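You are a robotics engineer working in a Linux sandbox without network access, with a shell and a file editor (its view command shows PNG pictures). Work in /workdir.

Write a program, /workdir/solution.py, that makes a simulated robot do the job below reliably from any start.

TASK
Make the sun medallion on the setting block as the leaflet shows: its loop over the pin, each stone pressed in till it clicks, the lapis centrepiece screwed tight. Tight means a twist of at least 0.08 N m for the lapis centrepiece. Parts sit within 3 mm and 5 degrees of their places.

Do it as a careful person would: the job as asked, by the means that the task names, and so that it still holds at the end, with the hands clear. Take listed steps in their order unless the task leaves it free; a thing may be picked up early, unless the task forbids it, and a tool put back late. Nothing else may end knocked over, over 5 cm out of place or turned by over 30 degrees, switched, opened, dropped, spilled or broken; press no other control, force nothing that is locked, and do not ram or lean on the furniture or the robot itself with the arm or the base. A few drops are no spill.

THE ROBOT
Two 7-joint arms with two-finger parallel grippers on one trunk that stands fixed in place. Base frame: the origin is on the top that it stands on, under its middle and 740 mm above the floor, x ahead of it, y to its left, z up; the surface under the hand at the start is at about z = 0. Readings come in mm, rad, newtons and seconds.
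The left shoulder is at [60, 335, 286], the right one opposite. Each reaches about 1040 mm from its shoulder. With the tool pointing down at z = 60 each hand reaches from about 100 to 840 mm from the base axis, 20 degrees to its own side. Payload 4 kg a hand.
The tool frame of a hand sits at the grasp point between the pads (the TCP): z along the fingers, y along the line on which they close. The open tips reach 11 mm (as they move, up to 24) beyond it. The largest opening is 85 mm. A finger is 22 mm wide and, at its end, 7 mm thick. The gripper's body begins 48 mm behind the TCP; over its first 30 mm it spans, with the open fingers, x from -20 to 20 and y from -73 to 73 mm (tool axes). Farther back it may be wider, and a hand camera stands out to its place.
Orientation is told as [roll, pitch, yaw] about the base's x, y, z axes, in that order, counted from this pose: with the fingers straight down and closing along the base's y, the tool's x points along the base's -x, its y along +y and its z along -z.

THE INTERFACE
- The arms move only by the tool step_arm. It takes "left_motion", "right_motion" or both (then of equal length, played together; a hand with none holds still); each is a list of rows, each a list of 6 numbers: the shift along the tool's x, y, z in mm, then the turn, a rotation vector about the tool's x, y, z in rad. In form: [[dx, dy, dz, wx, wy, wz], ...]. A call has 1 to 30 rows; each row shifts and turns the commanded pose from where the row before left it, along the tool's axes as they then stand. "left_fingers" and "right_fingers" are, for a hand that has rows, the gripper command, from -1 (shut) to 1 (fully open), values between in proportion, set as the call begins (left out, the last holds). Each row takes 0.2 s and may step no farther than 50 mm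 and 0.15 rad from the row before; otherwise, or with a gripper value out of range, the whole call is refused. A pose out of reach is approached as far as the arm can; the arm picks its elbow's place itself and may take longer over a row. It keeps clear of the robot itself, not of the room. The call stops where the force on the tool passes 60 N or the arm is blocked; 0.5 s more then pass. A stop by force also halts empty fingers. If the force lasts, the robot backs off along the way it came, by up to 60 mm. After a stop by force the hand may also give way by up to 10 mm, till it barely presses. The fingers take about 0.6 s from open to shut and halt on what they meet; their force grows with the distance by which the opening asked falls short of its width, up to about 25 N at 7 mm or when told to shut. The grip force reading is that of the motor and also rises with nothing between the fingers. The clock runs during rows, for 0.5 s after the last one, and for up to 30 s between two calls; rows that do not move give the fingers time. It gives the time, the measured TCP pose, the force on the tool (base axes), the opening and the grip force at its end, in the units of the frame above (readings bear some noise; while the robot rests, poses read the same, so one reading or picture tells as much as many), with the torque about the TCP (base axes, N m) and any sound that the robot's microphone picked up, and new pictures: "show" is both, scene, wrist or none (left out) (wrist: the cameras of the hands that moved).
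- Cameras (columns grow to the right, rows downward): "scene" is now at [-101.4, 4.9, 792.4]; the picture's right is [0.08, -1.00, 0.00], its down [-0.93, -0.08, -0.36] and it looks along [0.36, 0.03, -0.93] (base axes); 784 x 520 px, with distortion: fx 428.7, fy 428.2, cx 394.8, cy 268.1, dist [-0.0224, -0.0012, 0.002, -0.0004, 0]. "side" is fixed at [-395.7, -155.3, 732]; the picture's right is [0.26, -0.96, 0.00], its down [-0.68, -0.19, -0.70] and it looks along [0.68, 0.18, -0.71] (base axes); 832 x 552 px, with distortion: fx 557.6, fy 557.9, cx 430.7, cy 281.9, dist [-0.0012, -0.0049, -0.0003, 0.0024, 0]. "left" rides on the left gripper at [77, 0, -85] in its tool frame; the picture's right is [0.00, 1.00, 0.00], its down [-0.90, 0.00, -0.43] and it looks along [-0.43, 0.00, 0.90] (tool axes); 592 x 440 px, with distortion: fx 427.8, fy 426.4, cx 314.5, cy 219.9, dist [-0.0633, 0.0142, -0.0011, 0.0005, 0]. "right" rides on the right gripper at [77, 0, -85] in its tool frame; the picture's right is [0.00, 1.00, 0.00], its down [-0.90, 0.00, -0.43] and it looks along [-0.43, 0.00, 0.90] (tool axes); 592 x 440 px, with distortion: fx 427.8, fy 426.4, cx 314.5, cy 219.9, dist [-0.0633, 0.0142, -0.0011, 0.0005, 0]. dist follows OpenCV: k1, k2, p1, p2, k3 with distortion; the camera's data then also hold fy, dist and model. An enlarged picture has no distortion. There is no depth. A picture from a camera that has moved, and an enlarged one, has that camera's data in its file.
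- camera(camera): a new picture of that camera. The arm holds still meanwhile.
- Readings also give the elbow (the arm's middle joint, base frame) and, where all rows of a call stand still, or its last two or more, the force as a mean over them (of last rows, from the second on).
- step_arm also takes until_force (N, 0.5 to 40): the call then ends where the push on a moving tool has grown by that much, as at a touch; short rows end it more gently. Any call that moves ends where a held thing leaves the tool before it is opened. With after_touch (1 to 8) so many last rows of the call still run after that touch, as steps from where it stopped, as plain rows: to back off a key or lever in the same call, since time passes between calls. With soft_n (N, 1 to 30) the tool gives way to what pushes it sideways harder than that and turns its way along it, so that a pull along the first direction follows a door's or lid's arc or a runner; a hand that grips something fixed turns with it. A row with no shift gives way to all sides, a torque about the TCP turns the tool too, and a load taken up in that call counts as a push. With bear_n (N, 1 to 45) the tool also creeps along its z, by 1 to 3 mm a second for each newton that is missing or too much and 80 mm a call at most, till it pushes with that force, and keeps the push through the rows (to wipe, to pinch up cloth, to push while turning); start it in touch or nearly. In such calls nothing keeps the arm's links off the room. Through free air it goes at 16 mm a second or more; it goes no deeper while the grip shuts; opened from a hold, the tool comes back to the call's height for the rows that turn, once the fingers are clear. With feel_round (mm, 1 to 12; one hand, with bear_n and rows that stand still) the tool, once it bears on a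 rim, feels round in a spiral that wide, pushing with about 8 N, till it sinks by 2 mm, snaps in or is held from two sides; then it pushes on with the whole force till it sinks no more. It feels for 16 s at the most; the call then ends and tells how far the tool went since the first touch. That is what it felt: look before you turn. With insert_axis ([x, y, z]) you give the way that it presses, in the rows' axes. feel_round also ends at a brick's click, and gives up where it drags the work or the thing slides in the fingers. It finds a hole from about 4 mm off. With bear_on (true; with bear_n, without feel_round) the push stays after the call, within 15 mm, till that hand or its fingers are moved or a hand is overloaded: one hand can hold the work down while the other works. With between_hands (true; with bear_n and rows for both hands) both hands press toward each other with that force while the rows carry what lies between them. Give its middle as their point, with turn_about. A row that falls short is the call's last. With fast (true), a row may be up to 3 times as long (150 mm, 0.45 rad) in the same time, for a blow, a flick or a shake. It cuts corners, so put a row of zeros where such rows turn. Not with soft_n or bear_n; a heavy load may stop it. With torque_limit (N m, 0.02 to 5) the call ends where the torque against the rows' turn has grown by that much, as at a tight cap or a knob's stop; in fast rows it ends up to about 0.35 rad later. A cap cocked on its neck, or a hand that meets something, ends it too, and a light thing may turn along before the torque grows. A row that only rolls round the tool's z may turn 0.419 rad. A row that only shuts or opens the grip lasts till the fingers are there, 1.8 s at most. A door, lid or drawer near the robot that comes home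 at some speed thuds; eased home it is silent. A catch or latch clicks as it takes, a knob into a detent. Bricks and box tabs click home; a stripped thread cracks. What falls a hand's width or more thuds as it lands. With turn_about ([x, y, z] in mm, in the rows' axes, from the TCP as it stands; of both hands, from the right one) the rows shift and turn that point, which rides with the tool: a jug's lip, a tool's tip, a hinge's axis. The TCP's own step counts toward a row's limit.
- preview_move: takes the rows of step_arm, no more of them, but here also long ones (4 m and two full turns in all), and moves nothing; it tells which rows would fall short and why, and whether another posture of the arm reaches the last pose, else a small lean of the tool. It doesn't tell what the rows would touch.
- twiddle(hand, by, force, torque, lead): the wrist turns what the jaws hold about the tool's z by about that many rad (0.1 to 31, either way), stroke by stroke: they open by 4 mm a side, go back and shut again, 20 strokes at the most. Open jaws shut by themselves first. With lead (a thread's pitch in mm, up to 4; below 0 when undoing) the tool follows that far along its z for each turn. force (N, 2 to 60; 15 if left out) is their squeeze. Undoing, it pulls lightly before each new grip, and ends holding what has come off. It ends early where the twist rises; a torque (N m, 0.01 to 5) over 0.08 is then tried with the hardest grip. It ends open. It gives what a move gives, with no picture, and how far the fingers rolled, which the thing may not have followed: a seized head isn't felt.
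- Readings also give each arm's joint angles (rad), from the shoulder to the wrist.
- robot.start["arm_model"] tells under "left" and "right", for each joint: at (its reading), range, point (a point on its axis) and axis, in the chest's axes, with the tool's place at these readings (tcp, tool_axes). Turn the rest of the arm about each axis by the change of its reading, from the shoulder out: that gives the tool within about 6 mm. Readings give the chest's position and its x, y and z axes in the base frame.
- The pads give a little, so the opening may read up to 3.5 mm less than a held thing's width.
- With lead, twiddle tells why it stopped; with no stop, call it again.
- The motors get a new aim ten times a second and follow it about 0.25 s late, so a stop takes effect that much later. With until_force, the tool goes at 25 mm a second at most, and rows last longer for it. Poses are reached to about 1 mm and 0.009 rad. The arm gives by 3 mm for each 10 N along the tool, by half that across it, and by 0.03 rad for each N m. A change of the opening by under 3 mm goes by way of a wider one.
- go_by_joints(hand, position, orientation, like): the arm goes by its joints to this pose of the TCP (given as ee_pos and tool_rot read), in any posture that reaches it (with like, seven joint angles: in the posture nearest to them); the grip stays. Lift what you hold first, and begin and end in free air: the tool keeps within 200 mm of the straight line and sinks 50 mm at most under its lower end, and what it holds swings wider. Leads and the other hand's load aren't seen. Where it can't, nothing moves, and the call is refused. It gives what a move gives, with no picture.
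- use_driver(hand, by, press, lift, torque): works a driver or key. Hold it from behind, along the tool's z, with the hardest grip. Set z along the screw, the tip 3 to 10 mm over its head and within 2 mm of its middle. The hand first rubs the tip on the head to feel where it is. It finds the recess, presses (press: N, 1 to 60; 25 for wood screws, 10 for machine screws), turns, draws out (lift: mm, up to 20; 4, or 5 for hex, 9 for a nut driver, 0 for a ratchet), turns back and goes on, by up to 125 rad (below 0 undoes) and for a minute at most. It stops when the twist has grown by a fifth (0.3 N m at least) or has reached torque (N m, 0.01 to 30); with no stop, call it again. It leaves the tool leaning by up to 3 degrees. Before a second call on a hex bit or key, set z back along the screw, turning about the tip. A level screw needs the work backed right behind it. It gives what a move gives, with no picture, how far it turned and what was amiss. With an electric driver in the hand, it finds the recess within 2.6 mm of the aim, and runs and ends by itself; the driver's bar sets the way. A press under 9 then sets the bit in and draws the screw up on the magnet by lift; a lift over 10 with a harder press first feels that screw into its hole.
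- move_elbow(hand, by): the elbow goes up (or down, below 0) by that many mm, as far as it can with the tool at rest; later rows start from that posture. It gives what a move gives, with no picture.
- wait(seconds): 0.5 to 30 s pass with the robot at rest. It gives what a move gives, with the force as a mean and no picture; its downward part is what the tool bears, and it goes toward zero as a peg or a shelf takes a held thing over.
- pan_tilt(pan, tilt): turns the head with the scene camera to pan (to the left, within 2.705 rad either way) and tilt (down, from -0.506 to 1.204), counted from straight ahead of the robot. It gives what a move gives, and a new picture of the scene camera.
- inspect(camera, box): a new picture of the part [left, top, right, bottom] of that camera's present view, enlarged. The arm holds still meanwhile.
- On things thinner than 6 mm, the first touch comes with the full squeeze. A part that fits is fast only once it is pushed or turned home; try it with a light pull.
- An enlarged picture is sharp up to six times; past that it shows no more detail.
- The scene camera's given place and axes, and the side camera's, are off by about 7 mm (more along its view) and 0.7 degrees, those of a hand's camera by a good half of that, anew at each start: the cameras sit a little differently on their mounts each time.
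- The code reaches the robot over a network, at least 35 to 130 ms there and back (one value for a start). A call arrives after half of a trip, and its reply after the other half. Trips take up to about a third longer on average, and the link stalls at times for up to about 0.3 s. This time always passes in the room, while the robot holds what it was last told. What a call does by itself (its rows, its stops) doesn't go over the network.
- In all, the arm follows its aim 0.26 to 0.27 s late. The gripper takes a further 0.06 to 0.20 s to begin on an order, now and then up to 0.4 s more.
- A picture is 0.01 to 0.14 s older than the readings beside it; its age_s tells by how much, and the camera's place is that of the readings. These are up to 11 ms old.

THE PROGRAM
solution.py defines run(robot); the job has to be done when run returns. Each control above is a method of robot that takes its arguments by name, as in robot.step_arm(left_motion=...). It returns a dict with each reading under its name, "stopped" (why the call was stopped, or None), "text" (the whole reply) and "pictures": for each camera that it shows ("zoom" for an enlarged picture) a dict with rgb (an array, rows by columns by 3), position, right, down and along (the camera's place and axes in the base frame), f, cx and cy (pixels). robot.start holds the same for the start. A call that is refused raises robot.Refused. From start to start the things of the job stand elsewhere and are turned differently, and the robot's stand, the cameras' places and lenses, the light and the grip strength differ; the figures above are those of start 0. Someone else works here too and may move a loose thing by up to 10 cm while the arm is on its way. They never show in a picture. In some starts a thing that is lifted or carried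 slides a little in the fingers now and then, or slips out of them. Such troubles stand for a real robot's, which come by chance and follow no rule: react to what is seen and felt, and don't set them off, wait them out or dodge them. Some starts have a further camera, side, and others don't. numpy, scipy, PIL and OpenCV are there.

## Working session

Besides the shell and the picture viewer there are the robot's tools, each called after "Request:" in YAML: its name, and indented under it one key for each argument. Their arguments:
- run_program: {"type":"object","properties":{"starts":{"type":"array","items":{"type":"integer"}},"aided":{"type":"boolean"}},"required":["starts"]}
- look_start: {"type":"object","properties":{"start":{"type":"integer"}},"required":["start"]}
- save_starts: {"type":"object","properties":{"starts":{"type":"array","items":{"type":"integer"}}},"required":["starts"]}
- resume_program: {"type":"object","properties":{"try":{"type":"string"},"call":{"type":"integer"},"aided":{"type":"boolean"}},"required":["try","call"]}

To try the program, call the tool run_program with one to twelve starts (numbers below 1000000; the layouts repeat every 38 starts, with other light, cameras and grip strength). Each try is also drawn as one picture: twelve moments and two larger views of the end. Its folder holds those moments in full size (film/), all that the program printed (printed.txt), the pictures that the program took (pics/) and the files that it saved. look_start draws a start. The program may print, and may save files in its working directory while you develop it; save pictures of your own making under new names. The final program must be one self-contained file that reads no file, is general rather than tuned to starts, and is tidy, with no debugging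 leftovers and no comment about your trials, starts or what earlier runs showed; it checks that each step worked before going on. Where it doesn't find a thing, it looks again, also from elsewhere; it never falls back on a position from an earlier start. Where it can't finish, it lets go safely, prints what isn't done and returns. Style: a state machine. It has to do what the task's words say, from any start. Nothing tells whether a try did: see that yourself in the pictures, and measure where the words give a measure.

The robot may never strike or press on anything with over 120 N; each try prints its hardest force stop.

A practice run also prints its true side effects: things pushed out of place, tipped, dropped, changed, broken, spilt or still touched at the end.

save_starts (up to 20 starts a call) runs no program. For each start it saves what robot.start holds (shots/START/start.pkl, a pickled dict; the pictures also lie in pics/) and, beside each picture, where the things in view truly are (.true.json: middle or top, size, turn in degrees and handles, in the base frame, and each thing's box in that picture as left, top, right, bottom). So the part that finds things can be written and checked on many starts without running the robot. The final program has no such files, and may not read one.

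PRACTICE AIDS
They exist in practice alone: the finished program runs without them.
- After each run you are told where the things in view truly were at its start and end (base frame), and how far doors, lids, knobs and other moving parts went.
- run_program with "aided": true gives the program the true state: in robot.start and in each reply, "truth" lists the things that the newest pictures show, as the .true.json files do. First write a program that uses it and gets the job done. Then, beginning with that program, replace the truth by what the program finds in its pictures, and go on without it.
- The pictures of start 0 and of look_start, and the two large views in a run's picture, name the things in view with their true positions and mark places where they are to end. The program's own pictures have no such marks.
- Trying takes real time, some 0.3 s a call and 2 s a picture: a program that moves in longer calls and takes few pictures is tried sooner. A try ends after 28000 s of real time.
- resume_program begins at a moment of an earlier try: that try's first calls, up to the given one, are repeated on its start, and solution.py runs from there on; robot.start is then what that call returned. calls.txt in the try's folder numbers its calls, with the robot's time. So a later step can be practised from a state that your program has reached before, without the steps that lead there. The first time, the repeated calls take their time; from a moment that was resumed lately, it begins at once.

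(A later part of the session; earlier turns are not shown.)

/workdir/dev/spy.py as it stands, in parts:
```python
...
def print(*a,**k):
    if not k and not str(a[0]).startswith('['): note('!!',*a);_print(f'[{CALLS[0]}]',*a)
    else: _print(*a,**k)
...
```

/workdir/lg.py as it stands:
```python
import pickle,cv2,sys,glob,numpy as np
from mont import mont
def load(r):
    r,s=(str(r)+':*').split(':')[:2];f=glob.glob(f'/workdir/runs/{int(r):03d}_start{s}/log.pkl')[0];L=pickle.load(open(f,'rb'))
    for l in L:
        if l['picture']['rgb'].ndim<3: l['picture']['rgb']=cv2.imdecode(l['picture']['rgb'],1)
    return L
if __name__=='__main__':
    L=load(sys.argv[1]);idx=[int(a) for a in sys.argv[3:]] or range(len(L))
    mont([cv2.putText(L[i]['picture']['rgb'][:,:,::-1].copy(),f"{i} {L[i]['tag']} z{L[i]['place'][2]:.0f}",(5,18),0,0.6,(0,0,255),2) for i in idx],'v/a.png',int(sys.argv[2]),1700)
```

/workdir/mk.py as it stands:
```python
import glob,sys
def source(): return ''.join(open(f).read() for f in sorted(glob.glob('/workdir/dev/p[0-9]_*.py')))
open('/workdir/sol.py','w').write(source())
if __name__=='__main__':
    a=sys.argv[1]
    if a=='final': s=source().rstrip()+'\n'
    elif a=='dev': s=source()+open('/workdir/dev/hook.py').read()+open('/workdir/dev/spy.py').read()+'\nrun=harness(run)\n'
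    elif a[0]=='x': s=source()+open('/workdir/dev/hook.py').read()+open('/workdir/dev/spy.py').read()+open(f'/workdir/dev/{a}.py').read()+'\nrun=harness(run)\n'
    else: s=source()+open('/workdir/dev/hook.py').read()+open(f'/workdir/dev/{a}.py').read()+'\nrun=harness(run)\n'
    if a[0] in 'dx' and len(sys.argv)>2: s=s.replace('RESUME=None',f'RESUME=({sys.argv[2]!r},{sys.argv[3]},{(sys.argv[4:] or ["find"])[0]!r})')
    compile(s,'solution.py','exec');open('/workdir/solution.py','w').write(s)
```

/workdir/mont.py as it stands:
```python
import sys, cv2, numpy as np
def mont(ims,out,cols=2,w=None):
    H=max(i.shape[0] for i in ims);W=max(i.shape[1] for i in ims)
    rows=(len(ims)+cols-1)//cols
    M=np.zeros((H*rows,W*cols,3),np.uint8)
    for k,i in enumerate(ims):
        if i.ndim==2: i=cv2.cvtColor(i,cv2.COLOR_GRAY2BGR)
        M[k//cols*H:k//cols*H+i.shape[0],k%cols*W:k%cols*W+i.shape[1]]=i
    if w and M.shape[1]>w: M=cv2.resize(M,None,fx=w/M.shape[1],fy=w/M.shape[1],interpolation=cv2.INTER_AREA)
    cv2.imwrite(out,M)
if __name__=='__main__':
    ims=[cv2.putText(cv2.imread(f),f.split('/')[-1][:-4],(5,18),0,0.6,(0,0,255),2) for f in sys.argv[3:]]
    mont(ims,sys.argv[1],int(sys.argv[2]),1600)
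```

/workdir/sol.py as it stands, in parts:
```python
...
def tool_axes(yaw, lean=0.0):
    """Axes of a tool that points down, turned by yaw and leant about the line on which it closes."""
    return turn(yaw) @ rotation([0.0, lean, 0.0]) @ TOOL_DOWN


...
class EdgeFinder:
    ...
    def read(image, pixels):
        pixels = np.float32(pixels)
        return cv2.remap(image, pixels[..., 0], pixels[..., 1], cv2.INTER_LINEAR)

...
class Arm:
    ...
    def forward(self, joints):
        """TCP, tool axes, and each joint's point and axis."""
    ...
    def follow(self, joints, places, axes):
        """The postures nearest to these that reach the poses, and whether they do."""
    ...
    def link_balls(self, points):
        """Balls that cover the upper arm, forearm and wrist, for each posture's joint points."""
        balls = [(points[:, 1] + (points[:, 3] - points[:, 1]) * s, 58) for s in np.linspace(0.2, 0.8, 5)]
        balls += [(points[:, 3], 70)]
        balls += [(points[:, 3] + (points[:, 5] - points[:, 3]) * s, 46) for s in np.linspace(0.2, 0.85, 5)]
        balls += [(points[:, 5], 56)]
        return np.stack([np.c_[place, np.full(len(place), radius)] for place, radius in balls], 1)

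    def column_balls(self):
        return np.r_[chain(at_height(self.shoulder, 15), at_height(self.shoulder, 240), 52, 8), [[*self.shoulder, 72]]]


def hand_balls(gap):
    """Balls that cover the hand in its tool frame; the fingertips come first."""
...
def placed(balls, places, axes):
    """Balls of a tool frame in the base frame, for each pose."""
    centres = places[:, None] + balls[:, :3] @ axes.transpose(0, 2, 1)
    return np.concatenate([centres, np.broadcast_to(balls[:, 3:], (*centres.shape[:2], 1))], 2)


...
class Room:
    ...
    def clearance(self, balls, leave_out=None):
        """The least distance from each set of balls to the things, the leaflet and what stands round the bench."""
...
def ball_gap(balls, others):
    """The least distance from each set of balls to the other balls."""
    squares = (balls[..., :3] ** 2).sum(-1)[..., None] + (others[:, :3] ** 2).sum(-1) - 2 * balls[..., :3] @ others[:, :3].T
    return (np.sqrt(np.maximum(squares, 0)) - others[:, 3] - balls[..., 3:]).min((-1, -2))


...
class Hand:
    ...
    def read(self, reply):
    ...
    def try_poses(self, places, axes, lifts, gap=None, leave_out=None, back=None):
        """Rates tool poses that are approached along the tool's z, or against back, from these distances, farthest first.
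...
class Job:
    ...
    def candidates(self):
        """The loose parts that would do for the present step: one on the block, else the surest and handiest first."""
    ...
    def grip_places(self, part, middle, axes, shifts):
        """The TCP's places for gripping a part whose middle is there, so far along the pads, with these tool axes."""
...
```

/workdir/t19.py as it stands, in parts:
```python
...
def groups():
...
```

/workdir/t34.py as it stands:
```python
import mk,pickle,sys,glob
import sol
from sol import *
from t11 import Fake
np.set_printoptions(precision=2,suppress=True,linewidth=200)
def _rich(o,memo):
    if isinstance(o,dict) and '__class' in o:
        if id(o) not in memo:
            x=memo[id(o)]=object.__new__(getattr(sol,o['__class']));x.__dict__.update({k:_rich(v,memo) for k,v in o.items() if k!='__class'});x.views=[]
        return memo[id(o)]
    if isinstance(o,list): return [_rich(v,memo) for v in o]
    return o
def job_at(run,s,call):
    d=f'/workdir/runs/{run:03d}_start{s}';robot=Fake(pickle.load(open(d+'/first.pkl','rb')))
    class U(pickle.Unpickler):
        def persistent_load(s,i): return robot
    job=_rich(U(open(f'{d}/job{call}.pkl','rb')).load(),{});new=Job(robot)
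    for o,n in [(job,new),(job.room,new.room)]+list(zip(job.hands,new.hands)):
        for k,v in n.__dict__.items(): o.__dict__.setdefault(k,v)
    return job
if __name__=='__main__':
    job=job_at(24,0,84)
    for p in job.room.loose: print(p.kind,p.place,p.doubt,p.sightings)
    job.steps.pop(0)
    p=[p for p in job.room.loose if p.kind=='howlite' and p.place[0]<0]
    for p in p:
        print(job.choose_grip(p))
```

```bash
cd /workdir && python3 - <<'E'
from lg import load
L=load('44:126')
for i,l in enumerate(L):
    if 270<=int(str(l['tag']).split()[0].strip('[]') if str(l['tag']).split()[0].strip('[]').isdigit() else 0)<=320: print(i,l['tag'])
print([ (i,l['tag']) for i,l in enumerate(L)][60:100])
E
```

```text
[(60, 'misfit'), (61, 'look_round'), (62, 'examine'), (63, 'misfit'), (64, 'look_round'), (65, 'examine'), (66, 'look_round'), (67, 'look_round'), (68, 'look_round'), (69, 'look_round'), (70, 'look_round'), (71, 'examine'), (72, 'look_round'), (73, 'look_round'), (74, 'look_round'), (75, 'look_round'), (76, 'head'), (77, 'head'), (78, 'head'), (79, 'head'), (80, 'head'), (81, 'look_round'), (82, 'look_round'), (83, 'look_round'), (84, 'look_round'), (85, 'look_round'), (86, 'look_round'), (87, 'look_round'), (88, 'look_round'), (89, 'look_round'), (90, 'look_round'), (91, 'look_round'), (92, 'look_round'), (93, 'look_round'), (94, 'look_round'), (95, 'look_from'), (96, 'look_from'), (97, 'look_from'), (98, 'look_from'), (99, 'look_round')]
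```

```bash
cd /workdir && cat dev/p2_vision.py | sed -n 1,140p; sed -n '/^def find_gems/,/^def kind_at/p' dev/p2_vision.py dev/p3_fit.py
```

```text
# ---------------------------------------------------------------------------- pictures

class View:
    """A picture with its camera, corrected by a mounting error (shift and turn in the camera's axes)."""

    def __init__(self, picture, mount=None):
        self.rgb = picture["rgb"]
        self.focal = np.array([picture["f"], picture.get("fy", picture["f"])])
        self.centre = np.array([picture["cx"], picture["cy"]])
        self.dist = picture.get("dist")
        self.given_origin = np.array(picture["position"], float)
        self.given_axes = Rotation.from_matrix(
            np.array([picture["right"], picture["down"], picture["along"]]).T).as_matrix()
        self.set_mount(np.zeros(6) if mount is None else mount)
        self.clear = np.full(self.rgb.shape[:2], 255, np.uint8)

    @cached_property
    def grey(self):
        return table_grey(self.rgb, self.clear > 0)

    def set_mount(self, mount):
        self.origin = self.given_origin + self.given_axes @ mount[:3]
        self.axes = self.given_axes @ rotation(mount[3:])

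    def pixels(self, slopes):
        """The pixels of rays, given by their slopes against the camera's axis."""
        x, y = np.clip(slopes[..., 0], -2.2, 2.2), np.clip(slopes[..., 1], -2.2, 2.2)
        if self.dist is not None:
            k1, k2, p1, p2, _ = self.dist
            r = np.minimum(x * x + y * y, 1.6)
            gain = 1 + k1 * r + k2 * r * r
            x, y = x * gain + 2 * p1 * x * y + p2 * (r + 2 * x * x), y * gain + p1 * (r + 2 * y * y) + 2 * p2 * x * y
        return np.stack([x, y], -1) * self.focal + self.centre

    def project(self, points):
        local = (np.asarray(points, float) - self.origin) @ self.axes
        return self.pixels(local[..., :2] / np.maximum(local[..., 2:], 1.0))

    def hide(self, corners):
        """Marks what lies behind a convex body as not seen."""
        local = (corners - self.origin) @ self.axes
        ahead, behind = local[local[:, 2] > 10, None], local[local[:, 2] <= 10]
        if len(ahead):
            cuts = ahead + (behind - ahead) * (ahead[..., 2:] - 10) / (ahead[..., 2:] - behind[:, 2:])
            local = np.r_[ahead[:, 0], cuts.reshape(-1, 3)]
            hull = cv2.convexHull(np.float32(local[:, :2] / local[:, 2:]))[:, 0]
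            border = np.linspace(hull, np.roll(hull, -1, 0), int(6 * np.ptp(hull, axis=0).max()) + 2, axis=1)
            cv2.fillPoly(self.clear, [np.int32(np.round(self.pixels(border.reshape(-1, 2))))], 0)

    def hide_balls(self, balls):
        """Marks what lies behind these balls as not seen."""
        ring = radial(np.arange(10) * np.pi / 5)
        for ball in balls:
            ray = ball[:3] - self.origin
            if ray @ self.axes[:, 2] > ball[3]:
                across = np.linalg.svd(ray[None])[2][1:]
                self.hide(ball[:3] + ball[3] * ring[:, :2] @ across)

    def sees(self, pixels, border=2):
        height, width = self.clear.shape
        u, v = pixels[..., 0], pixels[..., 1]
        inside = (u >= border) & (v >= border) & (u < width - 1 - border) & (v < height - 1 - border)
        return inside & (self.clear[np.clip(v, 0, height - 1).astype(int), np.clip(u, 0, width - 1).astype(int)] > 0)

    def from_above(self, middle, half, z, step):
        """The plane at height z redrawn as a map: colours, where it is seen, and each cell's place."""
        offsets = np.arange(-half, half + step / 2, step)
        x, y = np.meshgrid(middle[0] + offsets, middle[1] + offsets)
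        places = np.dstack([x, y, np.full_like(x, z)])
        pixels = self.project(places).astype(np.float32)
        cell = step * self.focal[0] / np.linalg.norm(at_height(middle, z) - self.origin)
        source = cv2.GaussianBlur(self.rgb, (0, 0), max(0.5, 0.4 * cell))
        colours = cv2.remap(source, pixels[..., 0], pixels[..., 1], cv2.INTER_LINEAR, borderMode=cv2.BORDER_REPLICATE)
        return colours, self.sees(pixels), places


def sample(image, pixels):
    return map_coordinates(image, [pixels[..., 1], pixels[..., 0]], order=1, mode="nearest")


def tint(colours, grey):
    """Log ratios against a grey: red to green, blue to green, and brightness."""
    logs = np.log((np.asarray(colours, np.float32) + 10) / (np.asarray(grey, np.float32) + 10))
    return logs[..., 0] - logs[..., 1], logs[..., 2] - logs[..., 1], logs.mean(-1)


def has_hue(red, blue, hue, strength, spread=23):
    off = wrap(np.arctan2(blue, red) - np.radians(hue))
    return (np.abs(off) < np.radians(spread)) & (np.hypot(red, blue) > strength)


def table_grey(colours, seen=None):
    """The colour of the bare table: the median of the nearly neutral, middling bright pixels."""
    colours = (colours.reshape(-1, 3) if seen is None else colours[seen])[::5].astype(np.float32)
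    red, blue, _ = tint(colours, [128, 133, 139])
    plain = (np.hypot(red, blue) < 0.14) & (colours[:, 1] > 75) & (colours[:, 1] < 200)
    return np.median(colours[plain], 0) if plain.sum() > 20 else np.array([135.0, 140.0, 146.0])


def ring_kernel(inner, outer, step):
    n = int(np.ceil(outer / step))
    r = np.hypot(*np.mgrid[-n:n + 1, -n:n + 1]) * step
    kernel = ((r >= inner) & (r <= outer)).astype(np.float32)
    return kernel / kernel.sum()


def reshaped(mask, how, radius, step):
    """A mask opened, closed or the like with a disc of this radius."""
    return cv2.morphologyEx(mask, how, np.uint8(ring_kernel(0, radius, step) > 0))


def share(mask, inner, outer, step):
    """For each cell, how much of the ring round it lies in the mask."""
    return cv2.filter2D(mask.astype(np.float32), -1, ring_kernel(inner, outer, step), borderType=cv2.BORDER_CONSTANT)


# ---------------------------------------------------------------------------- finding things roughly

class Leaflet:
    """The standing card, by the middle of its foot and the level direction in which it leans away."""

    def __init__(self, foot, facing):
        self.foot, self.facing = at_height(foot, 0.0), facing
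        self.back, self.side = radial(facing), radial(facing + np.pi / 2)

    def corners(self, margin=0.0):
        top = self.back * LEAFLET_RUN + UP * (LEAFLET_TOP + margin)
        return np.array([self.foot + s * (LEAFLET_HALF + margin) * self.side + p
                         for s in (-1, 1) for p in (-margin * self.back, top, LEAFLET_DEPTH * self.back)])


def find_leaflet(view, block):
    """Fits the bright face of the card that stands behind the block; None if nothing like it is in view."""
    red, blue, bright = tint(cv2.GaussianBlur(view.rgb, (0, 0), 1.0), view.grey)
    paper = np.clip(bright / 0.25, 0, 1) * (np.hypot(red, blue) < 0.17)
    slope = np.hypot(LEAFLET_RUN, LEAFLET_TOP)

    def paper_share(poses, inset):
        """How much paper shows on a line this far inside the card's border. A pose is (back, aside, facing)."""
        across, up = np.linspace(-1, 1, 24) * (LEAFLET_HALF - inset), np.linspace(inset, slope - inset, 10)
def find_gems(view, middle, half, step):
    """The gems that lie on the grey table, as (kind, place); the kind is None where only an outline shows."""
    colours, seen, places = view.from_above(middle, half, 9.0, step)
    grey = table_grey(colours, seen)
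    red, blue, bright = tint(colours, grey)
    plain = seen & (np.hypot(red, blue) < 0.09) & (bright > -1.35)
    filled = np.where(plain[..., None], colours, np.uint8(grey))
    small = cv2.resize(filled, None, fx=step / 3, fy=step / 3, interpolation=cv2.INTER_AREA)
    ground = cv2.resize(cv2.medianBlur(small, 15), colours.shape[1::-1])
    red, blue, bright = tint(colours, ground)
    down, right = np.gradient(np.log(np.float32(colours) + 25), step, axis=(0, 1))
    sharp = (np.hypot(down, right).max(2) > 0.045) & seen
    grain = np.exp(2j * np.arctan2(down.sum(2), right.sum(2)))   # cancels out over edges that run all ways
    edged = reshaped(np.uint8(sharp), cv2.MORPH_CLOSE, 5, step)
    masks = {kind: has_hue(red, blue, hue, 0.3) & (bright > -1.3) for kind, hue in HUES.items()}
    masks["howlite"] = (bright > 0.16) & (np.hypot(red, blue) < 0.2)
    masks[None] = reshaped(np.uint8(binary_fill_holes(edged)), cv2.MORPH_OPEN, 4, step) > 0
    found = []
    for kind, mask in masks.items():
        radius = 13.0 if kind in ("lapis", None) else 8.0
        mask = reshaped(np.uint8(mask & seen), cv2.MORPH_CLOSE, 2.5, step)
        count, labels, stats, _ = cv2.connectedComponentsWithStats(mask)
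        for label in range(1, count):
            area = stats[label, cv2.CC_STAT_AREA] * step ** 2 / (np.pi * radius ** 2)
            if not 0.35 < area < 2.6 or stats[label, 2:4].max() * step > 4 * radius:
                continue
            place = places[labels == label].mean(0)
            away = level_distance(places, place)
            around = (away > radius + 8) & (away < radius + 18)
            bare = plain & around & ((bright < 0.12) | (kind != "howlite"))
            edges = sharp & (away < radius + 3)
            if (bare.sum() > max(0.3 * around.sum(), 0.5 * (seen & around).sum(), 0.85 * (plain & around).sum())
                    and edges.sum() > 0.08 * (away < radius + 3).sum() and (kind in HUES or abs(grain[edges].mean()) < 0.45)
                    and all(level_distance(place, other) > 13 for _, other in found)):
                found.append((kind, at_height(place, 0.0)))
    return found


def find_stray(views, block, radius):
    """The middle of a thing of this radius on the block that shows neither brass nor brown from any side, or None."""
    step, half = 1.0, 80
    middles = block + 17 * UP + grid((70, 70, 10), 2.0, np.eye(3))
    middles = middles[level_distance(middles, block) < BLOCK_RADIUS]
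    odd, seen_by = [], []
    for view in views:
        colours, seen, places = view.from_above(block, half, BLOCK_TOP + 2, step)
        red, blue, bright = tint(colours, view.grey)
        seen &= level_distance(places, block) < BLOCK_RADIUS - 2
        warm = (red - blue > 0.13) & ~has_hue(red, blue, HUES["carnelian"], 0.6)
        rays = middles - view.origin
        behind = view.origin + rays * (places[0, 0, 2] - view.origin[2]) / rays[:, 2:]
        cells = ((behind - block)[:, :2] + half) / step
        odd.append(sample(share(seen & ~warm & (bright > -1.3), 0, radius, step), cells))
        seen_by.append(sample(share(seen, 0, radius, step), cells))
    scores = (np.sum(odd, 0) - 1.5 * np.subtract(seen_by, odd).max(0)) / (np.sum(seen_by, 0) + 0.6)
    return middles[scores.argmax()] if scores.max() > 0.3 else None


# ---------------------------------------------------------------------------- measuring things closely

def match_edges(view, contrast, points, tangents, outward, reach, floor):
    """Looks across a body's outline, up to reach mm, for where the contrast image falls off.

    Gives which points found an edge and, for those, the edge's pixel and its outward normal.
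    """
    pixels = view.project(points)
    along = view.project(points + 0.2 * tangents) - pixels
    normals = along[:, ::-1] * [1, -1] / (np.linalg.norm(along, axis=1, keepdims=True) + 1e-9)
    normals *= np.sign(((view.project(points + 0.2 * outward) - pixels) * normals).sum(1))[:, None]
    width = max(3.0, reach * view.focal[0] / np.linalg.norm(points.mean(0) - view.origin))
    offsets = np.arange(-width - 2, width + 2.01, 0.5)
    fall = -np.gradient(sample(contrast, pixels[:, None] + normals[:, None] * offsets[:, None]), axis=1) * 2
    peak = fall[:, 4:-4].argmax(1) + 4
    height = fall[np.arange(len(fall)), peak]
    weights = np.clip(fall - 0.5 * height[:, None], 0, None) * (np.abs(offsets - offsets[peak, None]) < 2.6)
    edges = pixels + normals * ((weights * offsets).sum(1) / (weights.sum(1) + 1e-9))[:, None]
    found = (height > floor) & view.sees(pixels, 4) & view.sees(edges, 4)
    return found, edges[found], normals[found]


def edge_gaps(view, points, match):
    """How far, in pixels, the outline's points lie outside the edges that they were matched with."""
    found, edges, normals = match
    return ((view.project(points[found]) - edges) * normals).sum(1)


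def edges_along(curves):
    """The pixels of these curves, and their normals."""
    along = np.concatenate([np.gradient(curve, axis=0) for curve in curves])
    return np.concatenate(curves), along[:, ::-1] * [1, -1] / np.linalg.norm(along, axis=1)[:, None]


class EdgeFinder:
    """Rates how well curves follow the edges in one view, which is blurred by so many mm near a point."""

    def __init__(self, view, near, blur):
        self.view = view
        sigma = max(1.0, blur * view.focal[0] / np.linalg.norm(near - view.origin))
        self.smooth = cv2.GaussianBlur(view.rgb.astype(np.float32), (0, 0), sigma)
        self.seen = cv2.erode(view.clear, np.ones((5, 5), np.uint8)) > 0
        logs = np.log(self.smooth + 25) * sigma
        self.slopes = [np.float32(np.gradient(logs, axis=axis) * self.seen[..., None]) for axis in (1, 0)]

    @staticmethod
    def read(image, pixels):
        pixels = np.float32(pixels)
        return cv2.remap(image, pixels[..., 0], pixels[..., 1], cv2.INTER_LINEAR)

    def edge_fit(self, pixels, normals):
        """For rows of pixels: up to 1 where an edge has that normal, down to -1 where one crosses it."""
        right, down = [self.read(slope, pixels) for slope in self.slopes]
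        x, y = np.float32(normals.T[..., None])
        across, along = [np.sqrt((part * part).sum(-1)) for part in (right * x + down * y, down * x - right * y)]
        return (across - along) / (across + along + 0.03)


def settle(residuals, guess):
    return least_squares(residuals, guess, loss="soft_l1", f_scale=0.5, x_scale="jac", max_nfev=25).x


def plate_outline():
    """Points on the plate's rim in its own axes, and their outward normals."""
    points, normals = [], []
    for ray in range(1, 16):
        tip, foot, end = SHORT_RAY if ray % 2 else LONG_RAY
        axes = turn(ray * np.pi / 8)
        for s in (-1, 1):
            normal = np.array([foot - end, s * (tip - 47), 0])
            for part in np.linspace(0.3, 0.8, 4 if ray % 2 else 7):
                points.append(axes @ [47 + (tip - 47) * part, s * (foot + (end - foot) * part), 0])
                normals.append(axes @ normal / np.linalg.norm(normal))
    between = radial([(ray + 0.5) * np.pi / 8 + nudge for ray in range(16) for nudge in (-0.03, 0, 0.03)])
    outer = radial(np.linspace(-2.3, 2.3, 16))
    return (np.r_[points, PLATE_RADIUS * between, [LOOP_AT, 0, 0] + LOOP_OUTER * outer] + PLATE_EDGE * UP,
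            np.r_[normals, between, outer])


PLATE_RIM, PLATE_NORMALS = plate_outline()


def brass_contrast(view):
    rgb = view.rgb.astype(np.float32)
    return cv2.GaussianBlur(rgb[..., 1] - rgb[..., 2] + 1.5 * np.clip(rgb.mean(2) - 205, 0, None), (0, 0), 0.8)


def fit_plate(view, place, axes, free, reaches=(3.0, 1.5, 0.8, 0.6)):
    """Fits the plate's pose, lying flat or, if free, in all six ways.

    Gives place, axes and the part of the outline in view that fits.
    """
    contrast = brass_contrast(view)
    moves = np.eye(6) if free else np.eye(6)[[0, 1, 5]]

    def pose(x):
        change = x[:-1] @ moves
        return place + change[:3], rotation(change[3:]) @ axes

    for reach in reaches:
        rim, outward = place + PLATE_RIM @ axes.T, PLATE_NORMALS @ axes.T
        match = match_edges(view, contrast, rim, np.cross(axes[:, 2], outward), outward, reach, 2.5)
        if match[0].sum() < 40:
            return place, axes, 0.0

        def residuals(x):
            moved, turned = pose(x)
            return np.r_[edge_gaps(view, moved + PLATE_RIM @ turned.T, match) + x[-1], x[-1]]

        x = settle(residuals, np.zeros(len(moves) + 1))
        gaps = residuals(x)[:-1]
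        place, axes = pose(x)
    pixel = np.linalg.norm(place - view.origin) / view.focal[0]
    return place, axes, (np.abs(gaps) * pixel < 0.35).sum() / max(view.sees(view.project(rim), 4).sum(), 60)


def find_loop(view, place, axes):
    """Tells the plate's loop from its long rays by their edges; gives the plate's axes and how clearly they differ."""
    finder, ring = EdgeFinder(view, place, 0.25), radial(np.linspace(-2.3, 2.3, 24))
    tip, foot, end = LONG_RAY
    loop = [[LOOP_AT, 0, 0] + radius * ring for radius in (LOOP_OUTER, LOOP_INNER)]
    ray = [np.linspace([54, side * (0.68 * foot + 0.32 * end), 0], [tip, side * end, 0], 24) for side in (-1, 1)]

    def evidence(curves, turned):
        pixels, normals = edges_along([view.project(place + (curve + PLATE_EDGE * UP) @ turned.T) for curve in curves])
        return finder.edge_fit(pixels[None], normals).mean()

    turns = [axes @ turn(step * np.pi / 4) for step in range(8)]
    scores = [evidence(loop, turned) - evidence(ray, turned) for turned in turns]
    return turns[np.argmax(scores)], np.diff(np.sort(scores))[-1]


def measure_plate(view, place, bearing):
    """The pose of a plate that lies flat near there, or None if its outline or its loop isn't clear."""
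    place, axes, _ = fit_plate(view, place, turn(bearing), False)
    axes, clearness = find_loop(view, place, axes)
    place, axes, fit = fit_plate(view, place, axes, False)
    return (place, axes) if fit > 0.5 and clearness > 0.2 else None


def pose_plate(views, near):
    """The pose of a plate that lies on something, at any slant, within 130 mm of a point; None if it isn't seen."""
    spots = grid((78, 78), 3.0, np.eye(3)[:2]) + PLATE_EDGE * UP
    shape = np.float32(plate_shape(spots[:, 0], spots[:, 1])) - 0.5
    brass = [np.float32(np.any(brass_mask(view.rgb, view.grey), 0) - 0.5) * (view.clear > 0) for view in views]

    def votes(points, masks):
        """For each view, up to 0.5 where the points lie on brass and down to -0.5 where they don't."""
        return np.array([sample(mask, pixels) * view.sees(pixels) for view, mask in zip(views, masks)
                         for pixels in [view.project(points)]])

    places = at_height(near, 30.0) + grid((130, 130, 24), 12.0, np.eye(3))
    place = places[(votes(places[:, None] + spots[::13], brass).sum(0) @ (shape[::13] + 0.2)).argmax()]
    axes = np.eye(3)
    for blur in (6.0, 2.0):
        masks = [cv2.GaussianBlur(mask, (0, 0), blur * view.focal[0] / np.linalg.norm(place - view.origin))
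                 for view, mask in zip(views, brass)]
        wanted = cv2.GaussianBlur(shape.reshape(53, 53), (0, 0), blur / 3).ravel()
        axes = max((axes @ turn(spin) for spin in np.arange(18) * np.pi / 72),
                   key=lambda axes: votes(place + spots @ axes.T, masks).sum(0) @ wanted)

        def residuals(x):
            return (votes(place + x[:3] + spots @ (rotation(x[3:] / 50) @ axes).T, masks) - wanted).ravel()

        change = least_squares(residuals, np.zeros(6), loss="soft_l1", f_scale=0.2, max_nfev=15).x
        place, axes = place + change[:3], rotation(change[3:] / 50) @ axes
    axes, clearness = max((find_loop(view, place, axes) for view in views), key=lambda found: found[1])
    place, axes, fit = max((fit_plate(view, place, axes, True) for view in views), key=lambda found: found[2])
    return (place, axes) if fit > 0.45 and clearness > 0.2 else None


def fit_mount(views, centre):
    """A hand camera's mounting error and the block's middle, from several views of the block's rim.

    Gives mount, middle and the smallest part of the rim that fits in any of the views.
    """
    contrasts = [cv2.GaussianBlur(view.rgb[..., 0].astype(np.float32) - view.rgb[..., 2], (0, 0), 1.0) for view in views]
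    ring = radial(np.arange(144) * np.pi / 72)
    # On the side toward the camera the block's flank blurs the rim.
    arcs = [ring[ring @ (view.origin - centre) < BLOCK_RADIUS - 8] for view in views]
    spread = np.array([4, 4, 4, 0.007, 0.007, 0.007])

    def rims(x):
        for view in views:
            view.set_mount(x[:6])
        return [at_height(x[6:8], BLOCK_TOP) + BLOCK_RADIUS * arc for arc in arcs]

    def gaps(x):
        return [edge_gaps(view, rim, match) + x[8] for view, rim, match in zip(views, rims(x), matches)]

    x = np.r_[np.zeros(6), centre[:2], 0.0]
    for reach in (12, 5, 2, 1, 1):
        matches = [match_edges(view, contrast, rim, np.cross(UP, arc), arc, reach, 1.0)
                   for view, contrast, rim, arc in zip(views, contrasts, rims(x), arcs)]
        x = settle(lambda x: np.concatenate(gaps(x) + [x[:6] / spread, 3 * x[8:]]), x)
    fits = [(np.abs(gap) < 1.5).sum() / len(arc) for gap, arc in zip(gaps(x), arcs)]
    return x[:6], at_height(x[6:8], BLOCK_TOP), min(fits)


def find_pins(views, centre):
    """The bearing of the block's loop pin, from the pins' bright tips, and how clearly it stands out."""
    step, half = 0.25, 70.0
    spots = []
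    for view in views:
        colours, seen, _ = view.from_above(centre, half, PIN_TOP, step)
        light = np.log(colours[..., 2].astype(np.float32) + 20)
        lump = reshaped(light, cv2.MORPH_TOPHAT, 3.0, step)
        spots.append(cv2.GaussianBlur(lump, (0, 0), 0.7 / step) * seen)
    spots = np.mean(np.sqrt(spots), 0) ** 2
    bearings = np.arange(1440) * np.pi / 720
    score = sum(np.sqrt(sample(spots, (radius * radial(bearings + offset)[:, :2] + half) / step)) for radius, offset in PINS)
    best = bearings[score.argmax()]
    rival = score[np.abs(wrap(bearings - best)) > 0.15].max()
    weights = np.clip(score - 0.9 * score.max(), 0, None) * (np.abs(wrap(bearings - best)) < 0.05)
    return wrap(best + (weights * wrap(bearings - best)).sum() / weights.sum()), score.max() / rival


def gem_profile(kind):
    """A gem's profile as (radius, height over its middle)."""
    profile = LAPIS_PROFILE if kind == "lapis" else STONE_PROFILE
    return profile - [0, profile[-1, 1] / 2]


def rest_height(kind, axis):
    """How high a gem's middle is over what it lies on, when its axis points this way."""
    return (gem_profile(kind) @ [np.hypot(*axis[:2]), -axis[2]]).max()


class GemShape:
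    """What a view shows of a gem in a given pose: its edges, and spots on its stone and on its metal base."""

    def __init__(self, view, kind, middle, axis):
        profile, eye = gem_profile(kind), unit(view.origin - middle)
        toward = unit(eye - axis * (eye @ axis))

        def ring(radius, height, angles):
            return height * axis + radius * radial(angles)[:, :2] @ [toward, np.cross(axis, toward)]

        circle = np.arange(36) * np.pi / 18
        hull = cv2.convexHull(np.float32(view.project(middle + np.concatenate([ring(*point, circle) for point in profile]))))
        hull = np.r_[hull[:, 0], hull[:1, 0]]
        length = np.r_[0, np.cumsum(np.linalg.norm(np.diff(hull, axis=0), axis=1))]
        marks = np.linspace(0, length[-1], 64, endpoint=False)
        curves = [np.c_[np.interp(marks, length, hull[:, 0]), np.interp(marks, length, hull[:, 1])],
                  view.project(middle + ring(*profile[3], np.linspace(-1, 1, 20)))]
        if eye @ axis < -0.2:
            curves.append(view.project(middle + ring(*profile[0], np.linspace(-1.2, 1.2, 20))))
            if kind == "lapis":
                curves.append(view.project(middle + ring(LAPIS_HOLE, profile[0, 1], circle[::2])))
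        self.edges, self.normals = edges_along(curves)

        self.spots, self.areas = [], []   # the areas of the metal count negative
        faces = np.r_[[[0, profile[0, 1]]], profile]
        for index, (low, high) in enumerate(zip(faces, faces[1:])):
            (radius, height), (wider, higher) = (low + high) / 2, high - low
            facing = ring(higher, -wider, circle[::2]) @ eye
            shown = facing > 0.2 * np.hypot(wider, higher)
            self.spots.append(view.project(middle + ring(radius, height, circle[::2])[shown]))
            self.areas.append(facing[shown] * radius * (1 if index > 3 else -1))
        self.spots, self.areas = np.concatenate(self.spots), np.concatenate(self.areas)
        self.areas /= np.abs(self.areas).sum()


class GemFinder(EdgeFinder):
    """Rates poses of a gem by the edges and colours in one view."""

    def __init__(self, view, near, blur, by_cream=False):
        super().__init__(view, near, blur)
        red, blue, _ = tint(self.smooth, view.grey)
        self.tints = {kind: np.float32(has_hue(red, blue, hue, 0.24) & self.seen) for kind, hue in HUES.items()}
        # Colour tells stone from metal. The howlite's cream is too faint to do so near brass, or to vouch for a gem.
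        around = view.project(near + grid((10, 10), 1.0, np.eye(3)[:2]))[None]
        self.stone, self.neutral, self.credit = sum(self.tints.values()), 0.0, 0.0
        cream = np.float32((np.abs(red - blue - 0.125) < 0.07) & self.seen)
        if self.read(self.stone, around).mean() > 0.04:
            self.neutral, self.credit = 0.5, 0.5
        elif by_cream and self.read(cream, around).mean() > 0.08:
            self.stone, self.neutral, self.credit = cream, 0.5, -0.25

    def rate(self, kind, middle, axis, shifts):
        """How well the picture fits the gem at each of these shifts from its middle."""
        shape = GemShape(self.view, kind, middle, axis)
        moves = (self.view.project(middle + shifts) - self.view.project(middle))[:, None]
        edges = self.edge_fit(shape.edges + moves, shape.normals)
        colours = (self.read(self.stone, shape.spots + moves) - self.neutral) @ shape.areas + self.credit
        return (edges - 0.2).sum(1) / 84 + 0.2 + 0.4 * colours

    def shares(self, kind, middle, axis):
        """How much of the gem's outline is covered by its stone, and by each kind's colour there."""
        shape = GemShape(self.view, kind, middle, axis)
        areas = np.clip(shape.areas, 0, None)
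        return np.array([areas.sum()] + [self.read(mask, shape.spots[None])[0] @ areas for mask in self.tints.values()])


def fit_gem(view, kind, middle, spans, ways=np.eye(3)[:2], axis=UP):
    """Slides a gem along these directions, by up to the spans, to where it fits a view best; gives its middle and the fit."""
    for reach, step in ((spans, 0.4), ((0.45, 0.45), 0.08)):
        shifts = grid(reach, step, ways)
        scores = GemFinder(view, middle, step / 2 + 0.05).rate(kind, middle, axis, shifts)
        middle = middle + shifts[scores.argmax()]
    return middle, scores.max()


def tilted(tilt, bearings):
    return np.sin(tilt) * radial(bearings) + np.cos(tilt) * UP


# The ways in which a gem can lie on the table: upright, on its side, on the slope of its crown or upside down.
RESTING = np.r_[[UP], tilted(np.pi / 2, np.arange(30) * np.pi / 15), tilted(2.3, np.arange(20) * np.pi / 10), [-UP]]
LEANING = np.concatenate([tilted(tilt, np.arange(n) * 2 * np.pi / n)
                          for tilt, n in ((0.35, 8), (0.7, 14), (1.15, 20), (1.95, 20), (2.75, 8))])


def pose_gem(views, kind, near, on_table):
    """Finds how a gem of this size lies near a point: on the table, or else at any height and tilt.

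    Gives its middle, its axis, the fit and the kind that its colour tells. In doubt it is taken to stand upright.
    """
    def best(axis, middle, spans, step):
        middle = at_height(middle, rest_height(kind, axis)) if on_table else middle
        shifts = grid(spans, step, np.eye(3)[:len(spans)])
        scores = np.mean([finder.rate(kind, middle, axis, shifts) for finder in finders], 0)
        return scores.max() + 0.06 * (axis[2] > 0.99), middle + shifts[scores.argmax()], axis

    by_cream = on_table and kind != "lapis"
    finders = [GemFinder(view, near, 0.45, by_cream) for view in views]
    axes, spans = (RESTING, (12, 12) if kind == "lapis" else (8, 8)) if on_table else (np.r_[RESTING, LEANING], (5, 5, 5))
    poses = sorted((best(axis, near, spans, 0.8 if on_table else 1.1) for axis in axes), key=lambda pose: -pose[0])
    finders = [GemFinder(view, near, 0.18, by_cream) for view in views]
    nudges = (0.0, -0.07, 0.07)
    score, middle, axis = max((best(turn(nudge) @ axis, middle, (0.9,) * len(spans), 0.29) for _, middle, axis in poses[:6]
                               for nudge in nudges), key=lambda pose: pose[0])
    stone, *tints = np.sum([finder.shares(kind, middle, axis) for finder in finders], 0)
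    return middle, axis, score, list(HUES)[np.argmax(tints)] if max(tints) > 0.25 * stone else "howlite"


def kind_at(view, point, radius):
```

```bash
cd /workdir && python3 lg.py 44:126 3 67 68 70 71 72 73
```

```text
(no output)
```

View /workdir/v/a.png

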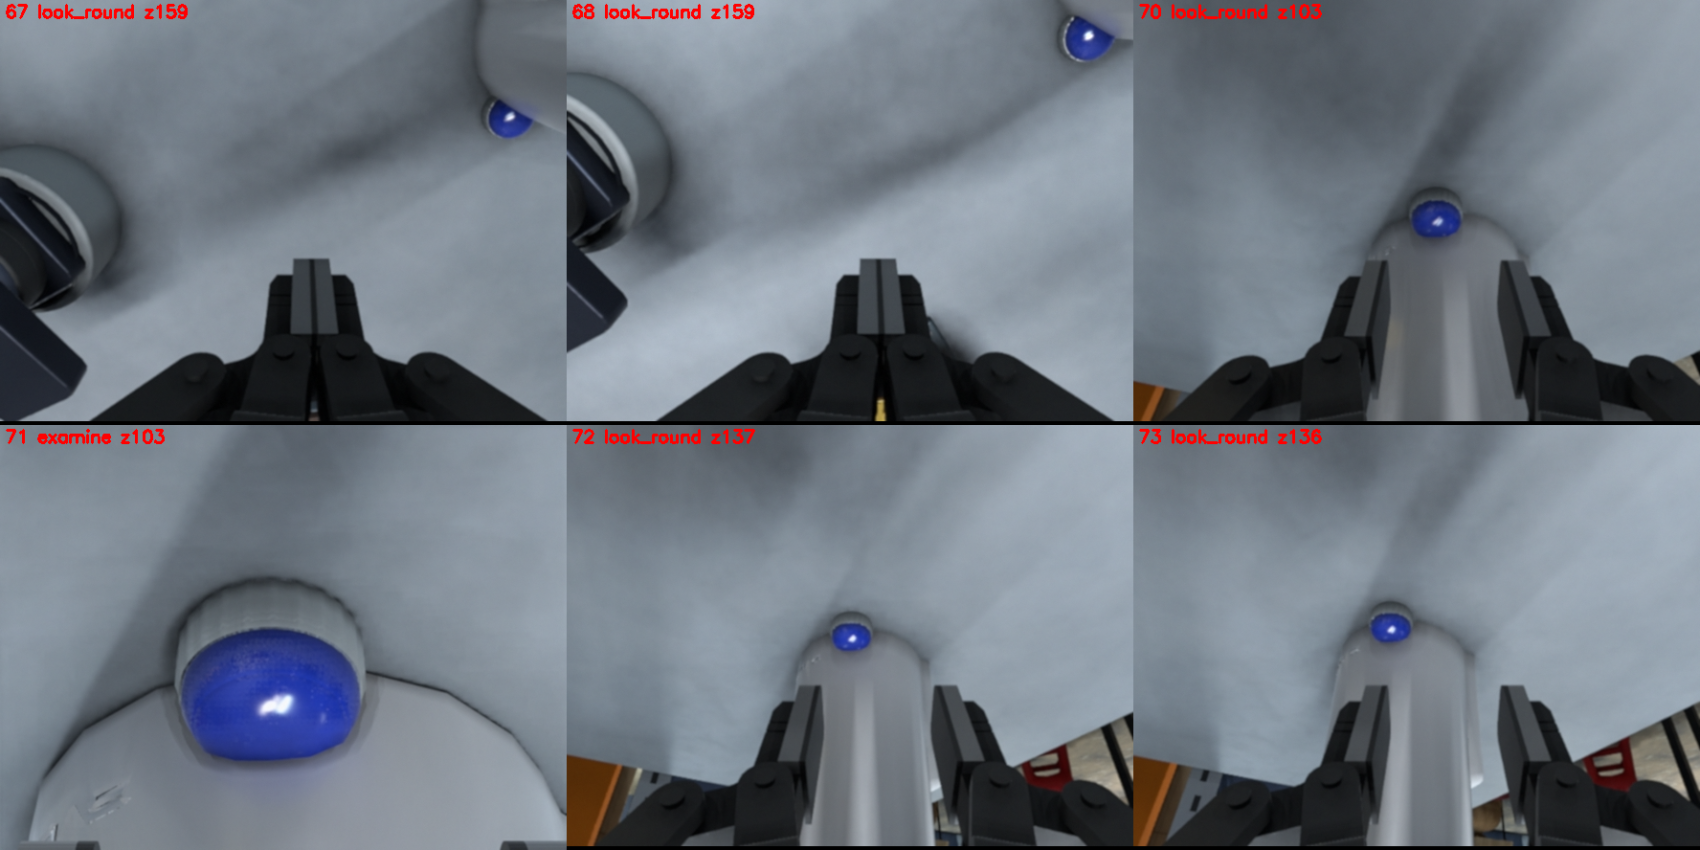

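```bash
cd /workdir && cat > t65.py <<'E'
import glob,re,numpy as np
rows=[]
for f in sorted(glob.glob('runs/0[2-4]*/trace.txt')):
    run=int(f[5:8])
    if run in(35,36,37,38,39,40): continue
    L=open(f).read().splitlines()
    for i,l in enumerate(L):
        if '!! Setback' in l and ('left the tool' in l or 'left the fingers' in l):
            p=None
            for j in range(i,0,-1):
                m=re.search(r'p\[([-\d.]+), ([-\d.]+), ([-\d.]+)\]',L[j])
                if m: p=np.array(m.groups(),float);break
            kind=re.search(r"\('(\w+)'",L[i+1]); kind=kind and kind.group(1)
            q=None
            for j in range(i,len(L)):
                m=re.search(r'> pose_gem \(\[\s*([-\d.]+)\s+([-\d.]+)\s+([-\d.]+)\s*\] \[(.*?)\] ([\d.]+) (\w+)',L[j])
                if m and float(m.group(5))>0.5: q=np.array(m.groups()[:3],float);break
            if kind!='plate' and q is not None: rows.append((p[2],np.hypot(*(q-p)[:2]),kind,f[5:-10],p,q))
for r in sorted(rows,key=lambda r:r[0]): print('%4.0f %4.0f'%r[:2],r[2],r[3],r[4].round(),r[5].round())
E
python3 t65.py
```

```text
  38   47 howlite 042_start76 [390. 127.  38.] [350. 153.   8.]
  82   52 carnelian 028_start1 [ 370. -127.   82.] [345. -82.   8.]
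 106   22 lapis 032_start3 [195. -52. 106.] [174. -59.  10.]
 106   34 lapis 024_start25 [402.  28. 106.] [429.  48.  10.]
 108   41 amethyst 033_start53 [ 324. -320.  108.] [ 283. -323.    8.]
 109   90 carnelian 024_start16 [370. 148. 109.] [342.  62.   8.]
 109  138 howlite 044_start126 [ 228. -103.  109.] [107. -36.   8.]
 109    1 carnelian 024_start16 [ 298. -109.  109.] [ 297. -110.    8.]
 109   14 howlite 042_start76 [344.  88. 109.] [343. 102.   8.]
 109  189 carnelian 033_start47 [455.  65. 109.] [353. 224.   8.]
 109   16 amethyst 030_start30 [409.  62. 109.] [423.  54.  58.]
 109   21 carnelian 033_start57 [204.  90. 109.] [186.  98.   8.]
 109   20 howlite 044_start117 [ 302. -104.  109.] [ 308. -124.    8.]
 110   45 carnelian 029_start39 [399.  23. 110.] [354.  29.   9.]
 110  170 howlite 030_start31 [454.  49. 110.] [498. 213.   8.]
 110    6 howlite 044_start126 [111. -40. 110.] [105. -40.   8.]
 110  205 amethyst 044_start134 [285.  22. 110.] [ 145. -128.    8.]
 110  188 howlite 043_start97 [199. -16. 110.] [  58. -141.    8.]
 110   98 amethyst 021_start3 [266. -62. 110.] [ 182. -111.    8.]
 110  177 howlite 024_start15 [ 346. -159.  110.] [ 186. -236.    8.]
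 110  101 turquoise 024_start7 [419.  -3. 110.] [332. -53.   8.]
 110  100 carnelian 044_start126 [319.  47. 110.] [307. -52.   8.]
 110   88 carnelian 034_start59 [ 139. -135.  110.] [216. -92.   8.]
 111   13 carnelian 029_start42 [ 216. -237.  111.] [ 205. -244.    8.]
 111    7 carnelian 021_start20 [334. -16. 111.] [327. -17.   8.]
 111   99 turquoise 044_start126 [268.  31. 111.] [171.   9.   8.]
 111  185 turquoise 024_start16 [ 214. -128.  111.] [314.  28.   8.]
 111   24 turquoise 034_start64 [ 518. -142.  111.] [ 531. -162.    8.]
 111  152 howlite 025_start18 [ 385. -144.  111.] [ 333. -288.    8.]
 111   72 turquoise 025_start30 [ 474. -195.  111.] [ 452. -263.    8.]
 111   62 turquoise 033_start47 [ 436. -121.  111.] [475. -73.   8.]
 111   90 carnelian 024_start7 [ 475. -176.  111.] [ 479. -266.    8.]
 112  138 turquoise 023_start24 [320. 248. 112.] [370. 120.   8.]
 112  120 carnelian 024_start16 [363.  65. 112.] [334. -51.   8.]
 115    3 lapis 032_start20 [285. 162. 115.] [284. 165.  73.]
 125   57 howlite 029_start39 [ 379. -118.  125.] [ 344. -162.    8.]
 168    1 lapis 032_start20 [285. 166. 168.] [285. 166.  73.]
 169  410 howlite 028_start1 [437.  83. 169.] [ 407. -326.    8.]
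 208   47 howlite 028_start1 [384. 282. 208.] [430. 272.   8.]
 250   71 lapis 034_start59 [ 154. -104.  250.] [ 202. -155.   13.]
 293  165 turquoise 044_start114 [206. -87. 293.] [ 223. -251.    8.]
```

```bash
cd /workdir && cat > t66.py <<'E'
from t34 import *
job=job_at(44,114,200);room=job.room
part=job.candidates()[0];part.place=np.array([222.6,-251.1,0]);L=room.leaflet
hand=job.hands[0]
ways=[(y,l,s) for y in np.arange(48)*np.pi/24 for l in np.arange(-8,10)*0.1 for s in(-8,8)]
axes=np.array([tool_axes(y,l) for y,l,s in ways]);sh=np.array(ways)[:,2]
places=job.grip_places(part,part.middle,axes,sh);back=-axes[:,:,2]
q,c=hand.try_poses(places,axes,[80,50,25,0],22,part,back)
for i in np.argsort(-c)[:8]:
    out=[]
    for lift in (80,50,25,0):
        p=places[i]+lift*back[i];j,_=hand.arm.follow(q[i],p,axes[i])
        B=np.r_[placed(hand_balls(22),p[None],axes[i][None])[0],hand.arm.link_balls(hand.arm.forward(j)[2])[0]]
        a=room.clearance(B[:,None],part);b=ball_gap(B[:,None],hand.other.arm.column_balls())-4
        out.append(f'{lift}: room {a.min():.0f}@{a.argmin()} col {b.min():.0f}@{b.argmin()}')
    print(np.round(ways[i],2),out)
print(len(hand_balls(22)));print(hand_balls(22)[16:])
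E
python3 t66.py
```

```text
[4.06 0.2  8.  ] ['80: room 12@30 col 8@33', '50: room 6@30 col 8@34', '25: room 1@30 col 4@52', '0: room -5@40 col -4@52']
[ 1.18 -0.3  -8.  ] ['80: room 15@20 col 8@40', '50: room 7@20 col 9@34', '25: room -0@20 col 5@52', '0: room -7@20 col -3@52']
[4.32 0.3  8.  ] ['80: room 15@26 col 9@33', '50: room 7@26 col 9@34', '25: room -0@26 col 5@52', '0: room -7@26 col -3@52']
[4.19 0.2  8.  ] ['80: room 8@26 col 14@33', '50: room 2@26 col 15@34', '25: room -3@26 col 10@52', '0: room -7@26 col 3@52']
[ 1.05 -0.2  -8.  ] ['80: room 8@20 col -6@40', '50: room 2@20 col 7@40', '25: room -3@20 col 10@40', '0: room -7@20 col 3@52']
[3.93 0.2  8.  ] ['80: room 12@30 col 3@33', '50: room 6@30 col 3@34', '25: room 1@30 col -2@52', '0: room -7@40 col -9@52']
[ 1.31 -0.3  -8.  ] ['80: room 8@20 col 22@33', '50: room 0@20 col 22@34', '25: room -6@20 col 18@52', '0: room -13@20 col 10@52']
[4.45 0.3  8.  ] ['80: room 8@26 col 22@33', '50: room 0@26 col 22@34', '25: room -6@26 col 18@52', '0: room -13@26 col 10@52']
41
[[  -4.    -23.    -19.11   13.  ]
 [   4.    -23.    -19.11   13.  ]
 [  -4.     23.    -19.11   13.  ]
 [   4.     23.    -19.11   13.  ]
 [  -4.    -37.94  -42.     18.  ]
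 [  -4.    -37.94  -66.     18.  ]
 [   4.    -37.94  -42.     18.  ]
 [   4.    -37.94  -66.     18.  ]
 [  -4.     37.94  -42.     18.  ]
 [  -4.     37.94  -66.     18.  ]
 [   4.     37.94  -42.     18.  ]
 [   4.     37.94  -66.     18.  ]
 [   0.    -20.    -72.     24.  ]
 [   0.     20.    -72.     24.  ]
 [   0.      0.   -105.     41.  ]
 [   0.      0.   -135.     41.  ]
 [   0.      0.   -170.     41.  ]
 [   0.      0.   -205.     41.  ]
 [   0.      0.   -240.     41.  ]
 [   0.      0.   -270.     41.  ]
 [  81.      0.    -95.     22.  ]
 [  62.      0.   -120.     18.  ]
 [  55.    -30.   -150.     21.  ]
 [  55.      0.   -150.     21.  ]
 [  55.     30.   -150.     21.  ]]
```

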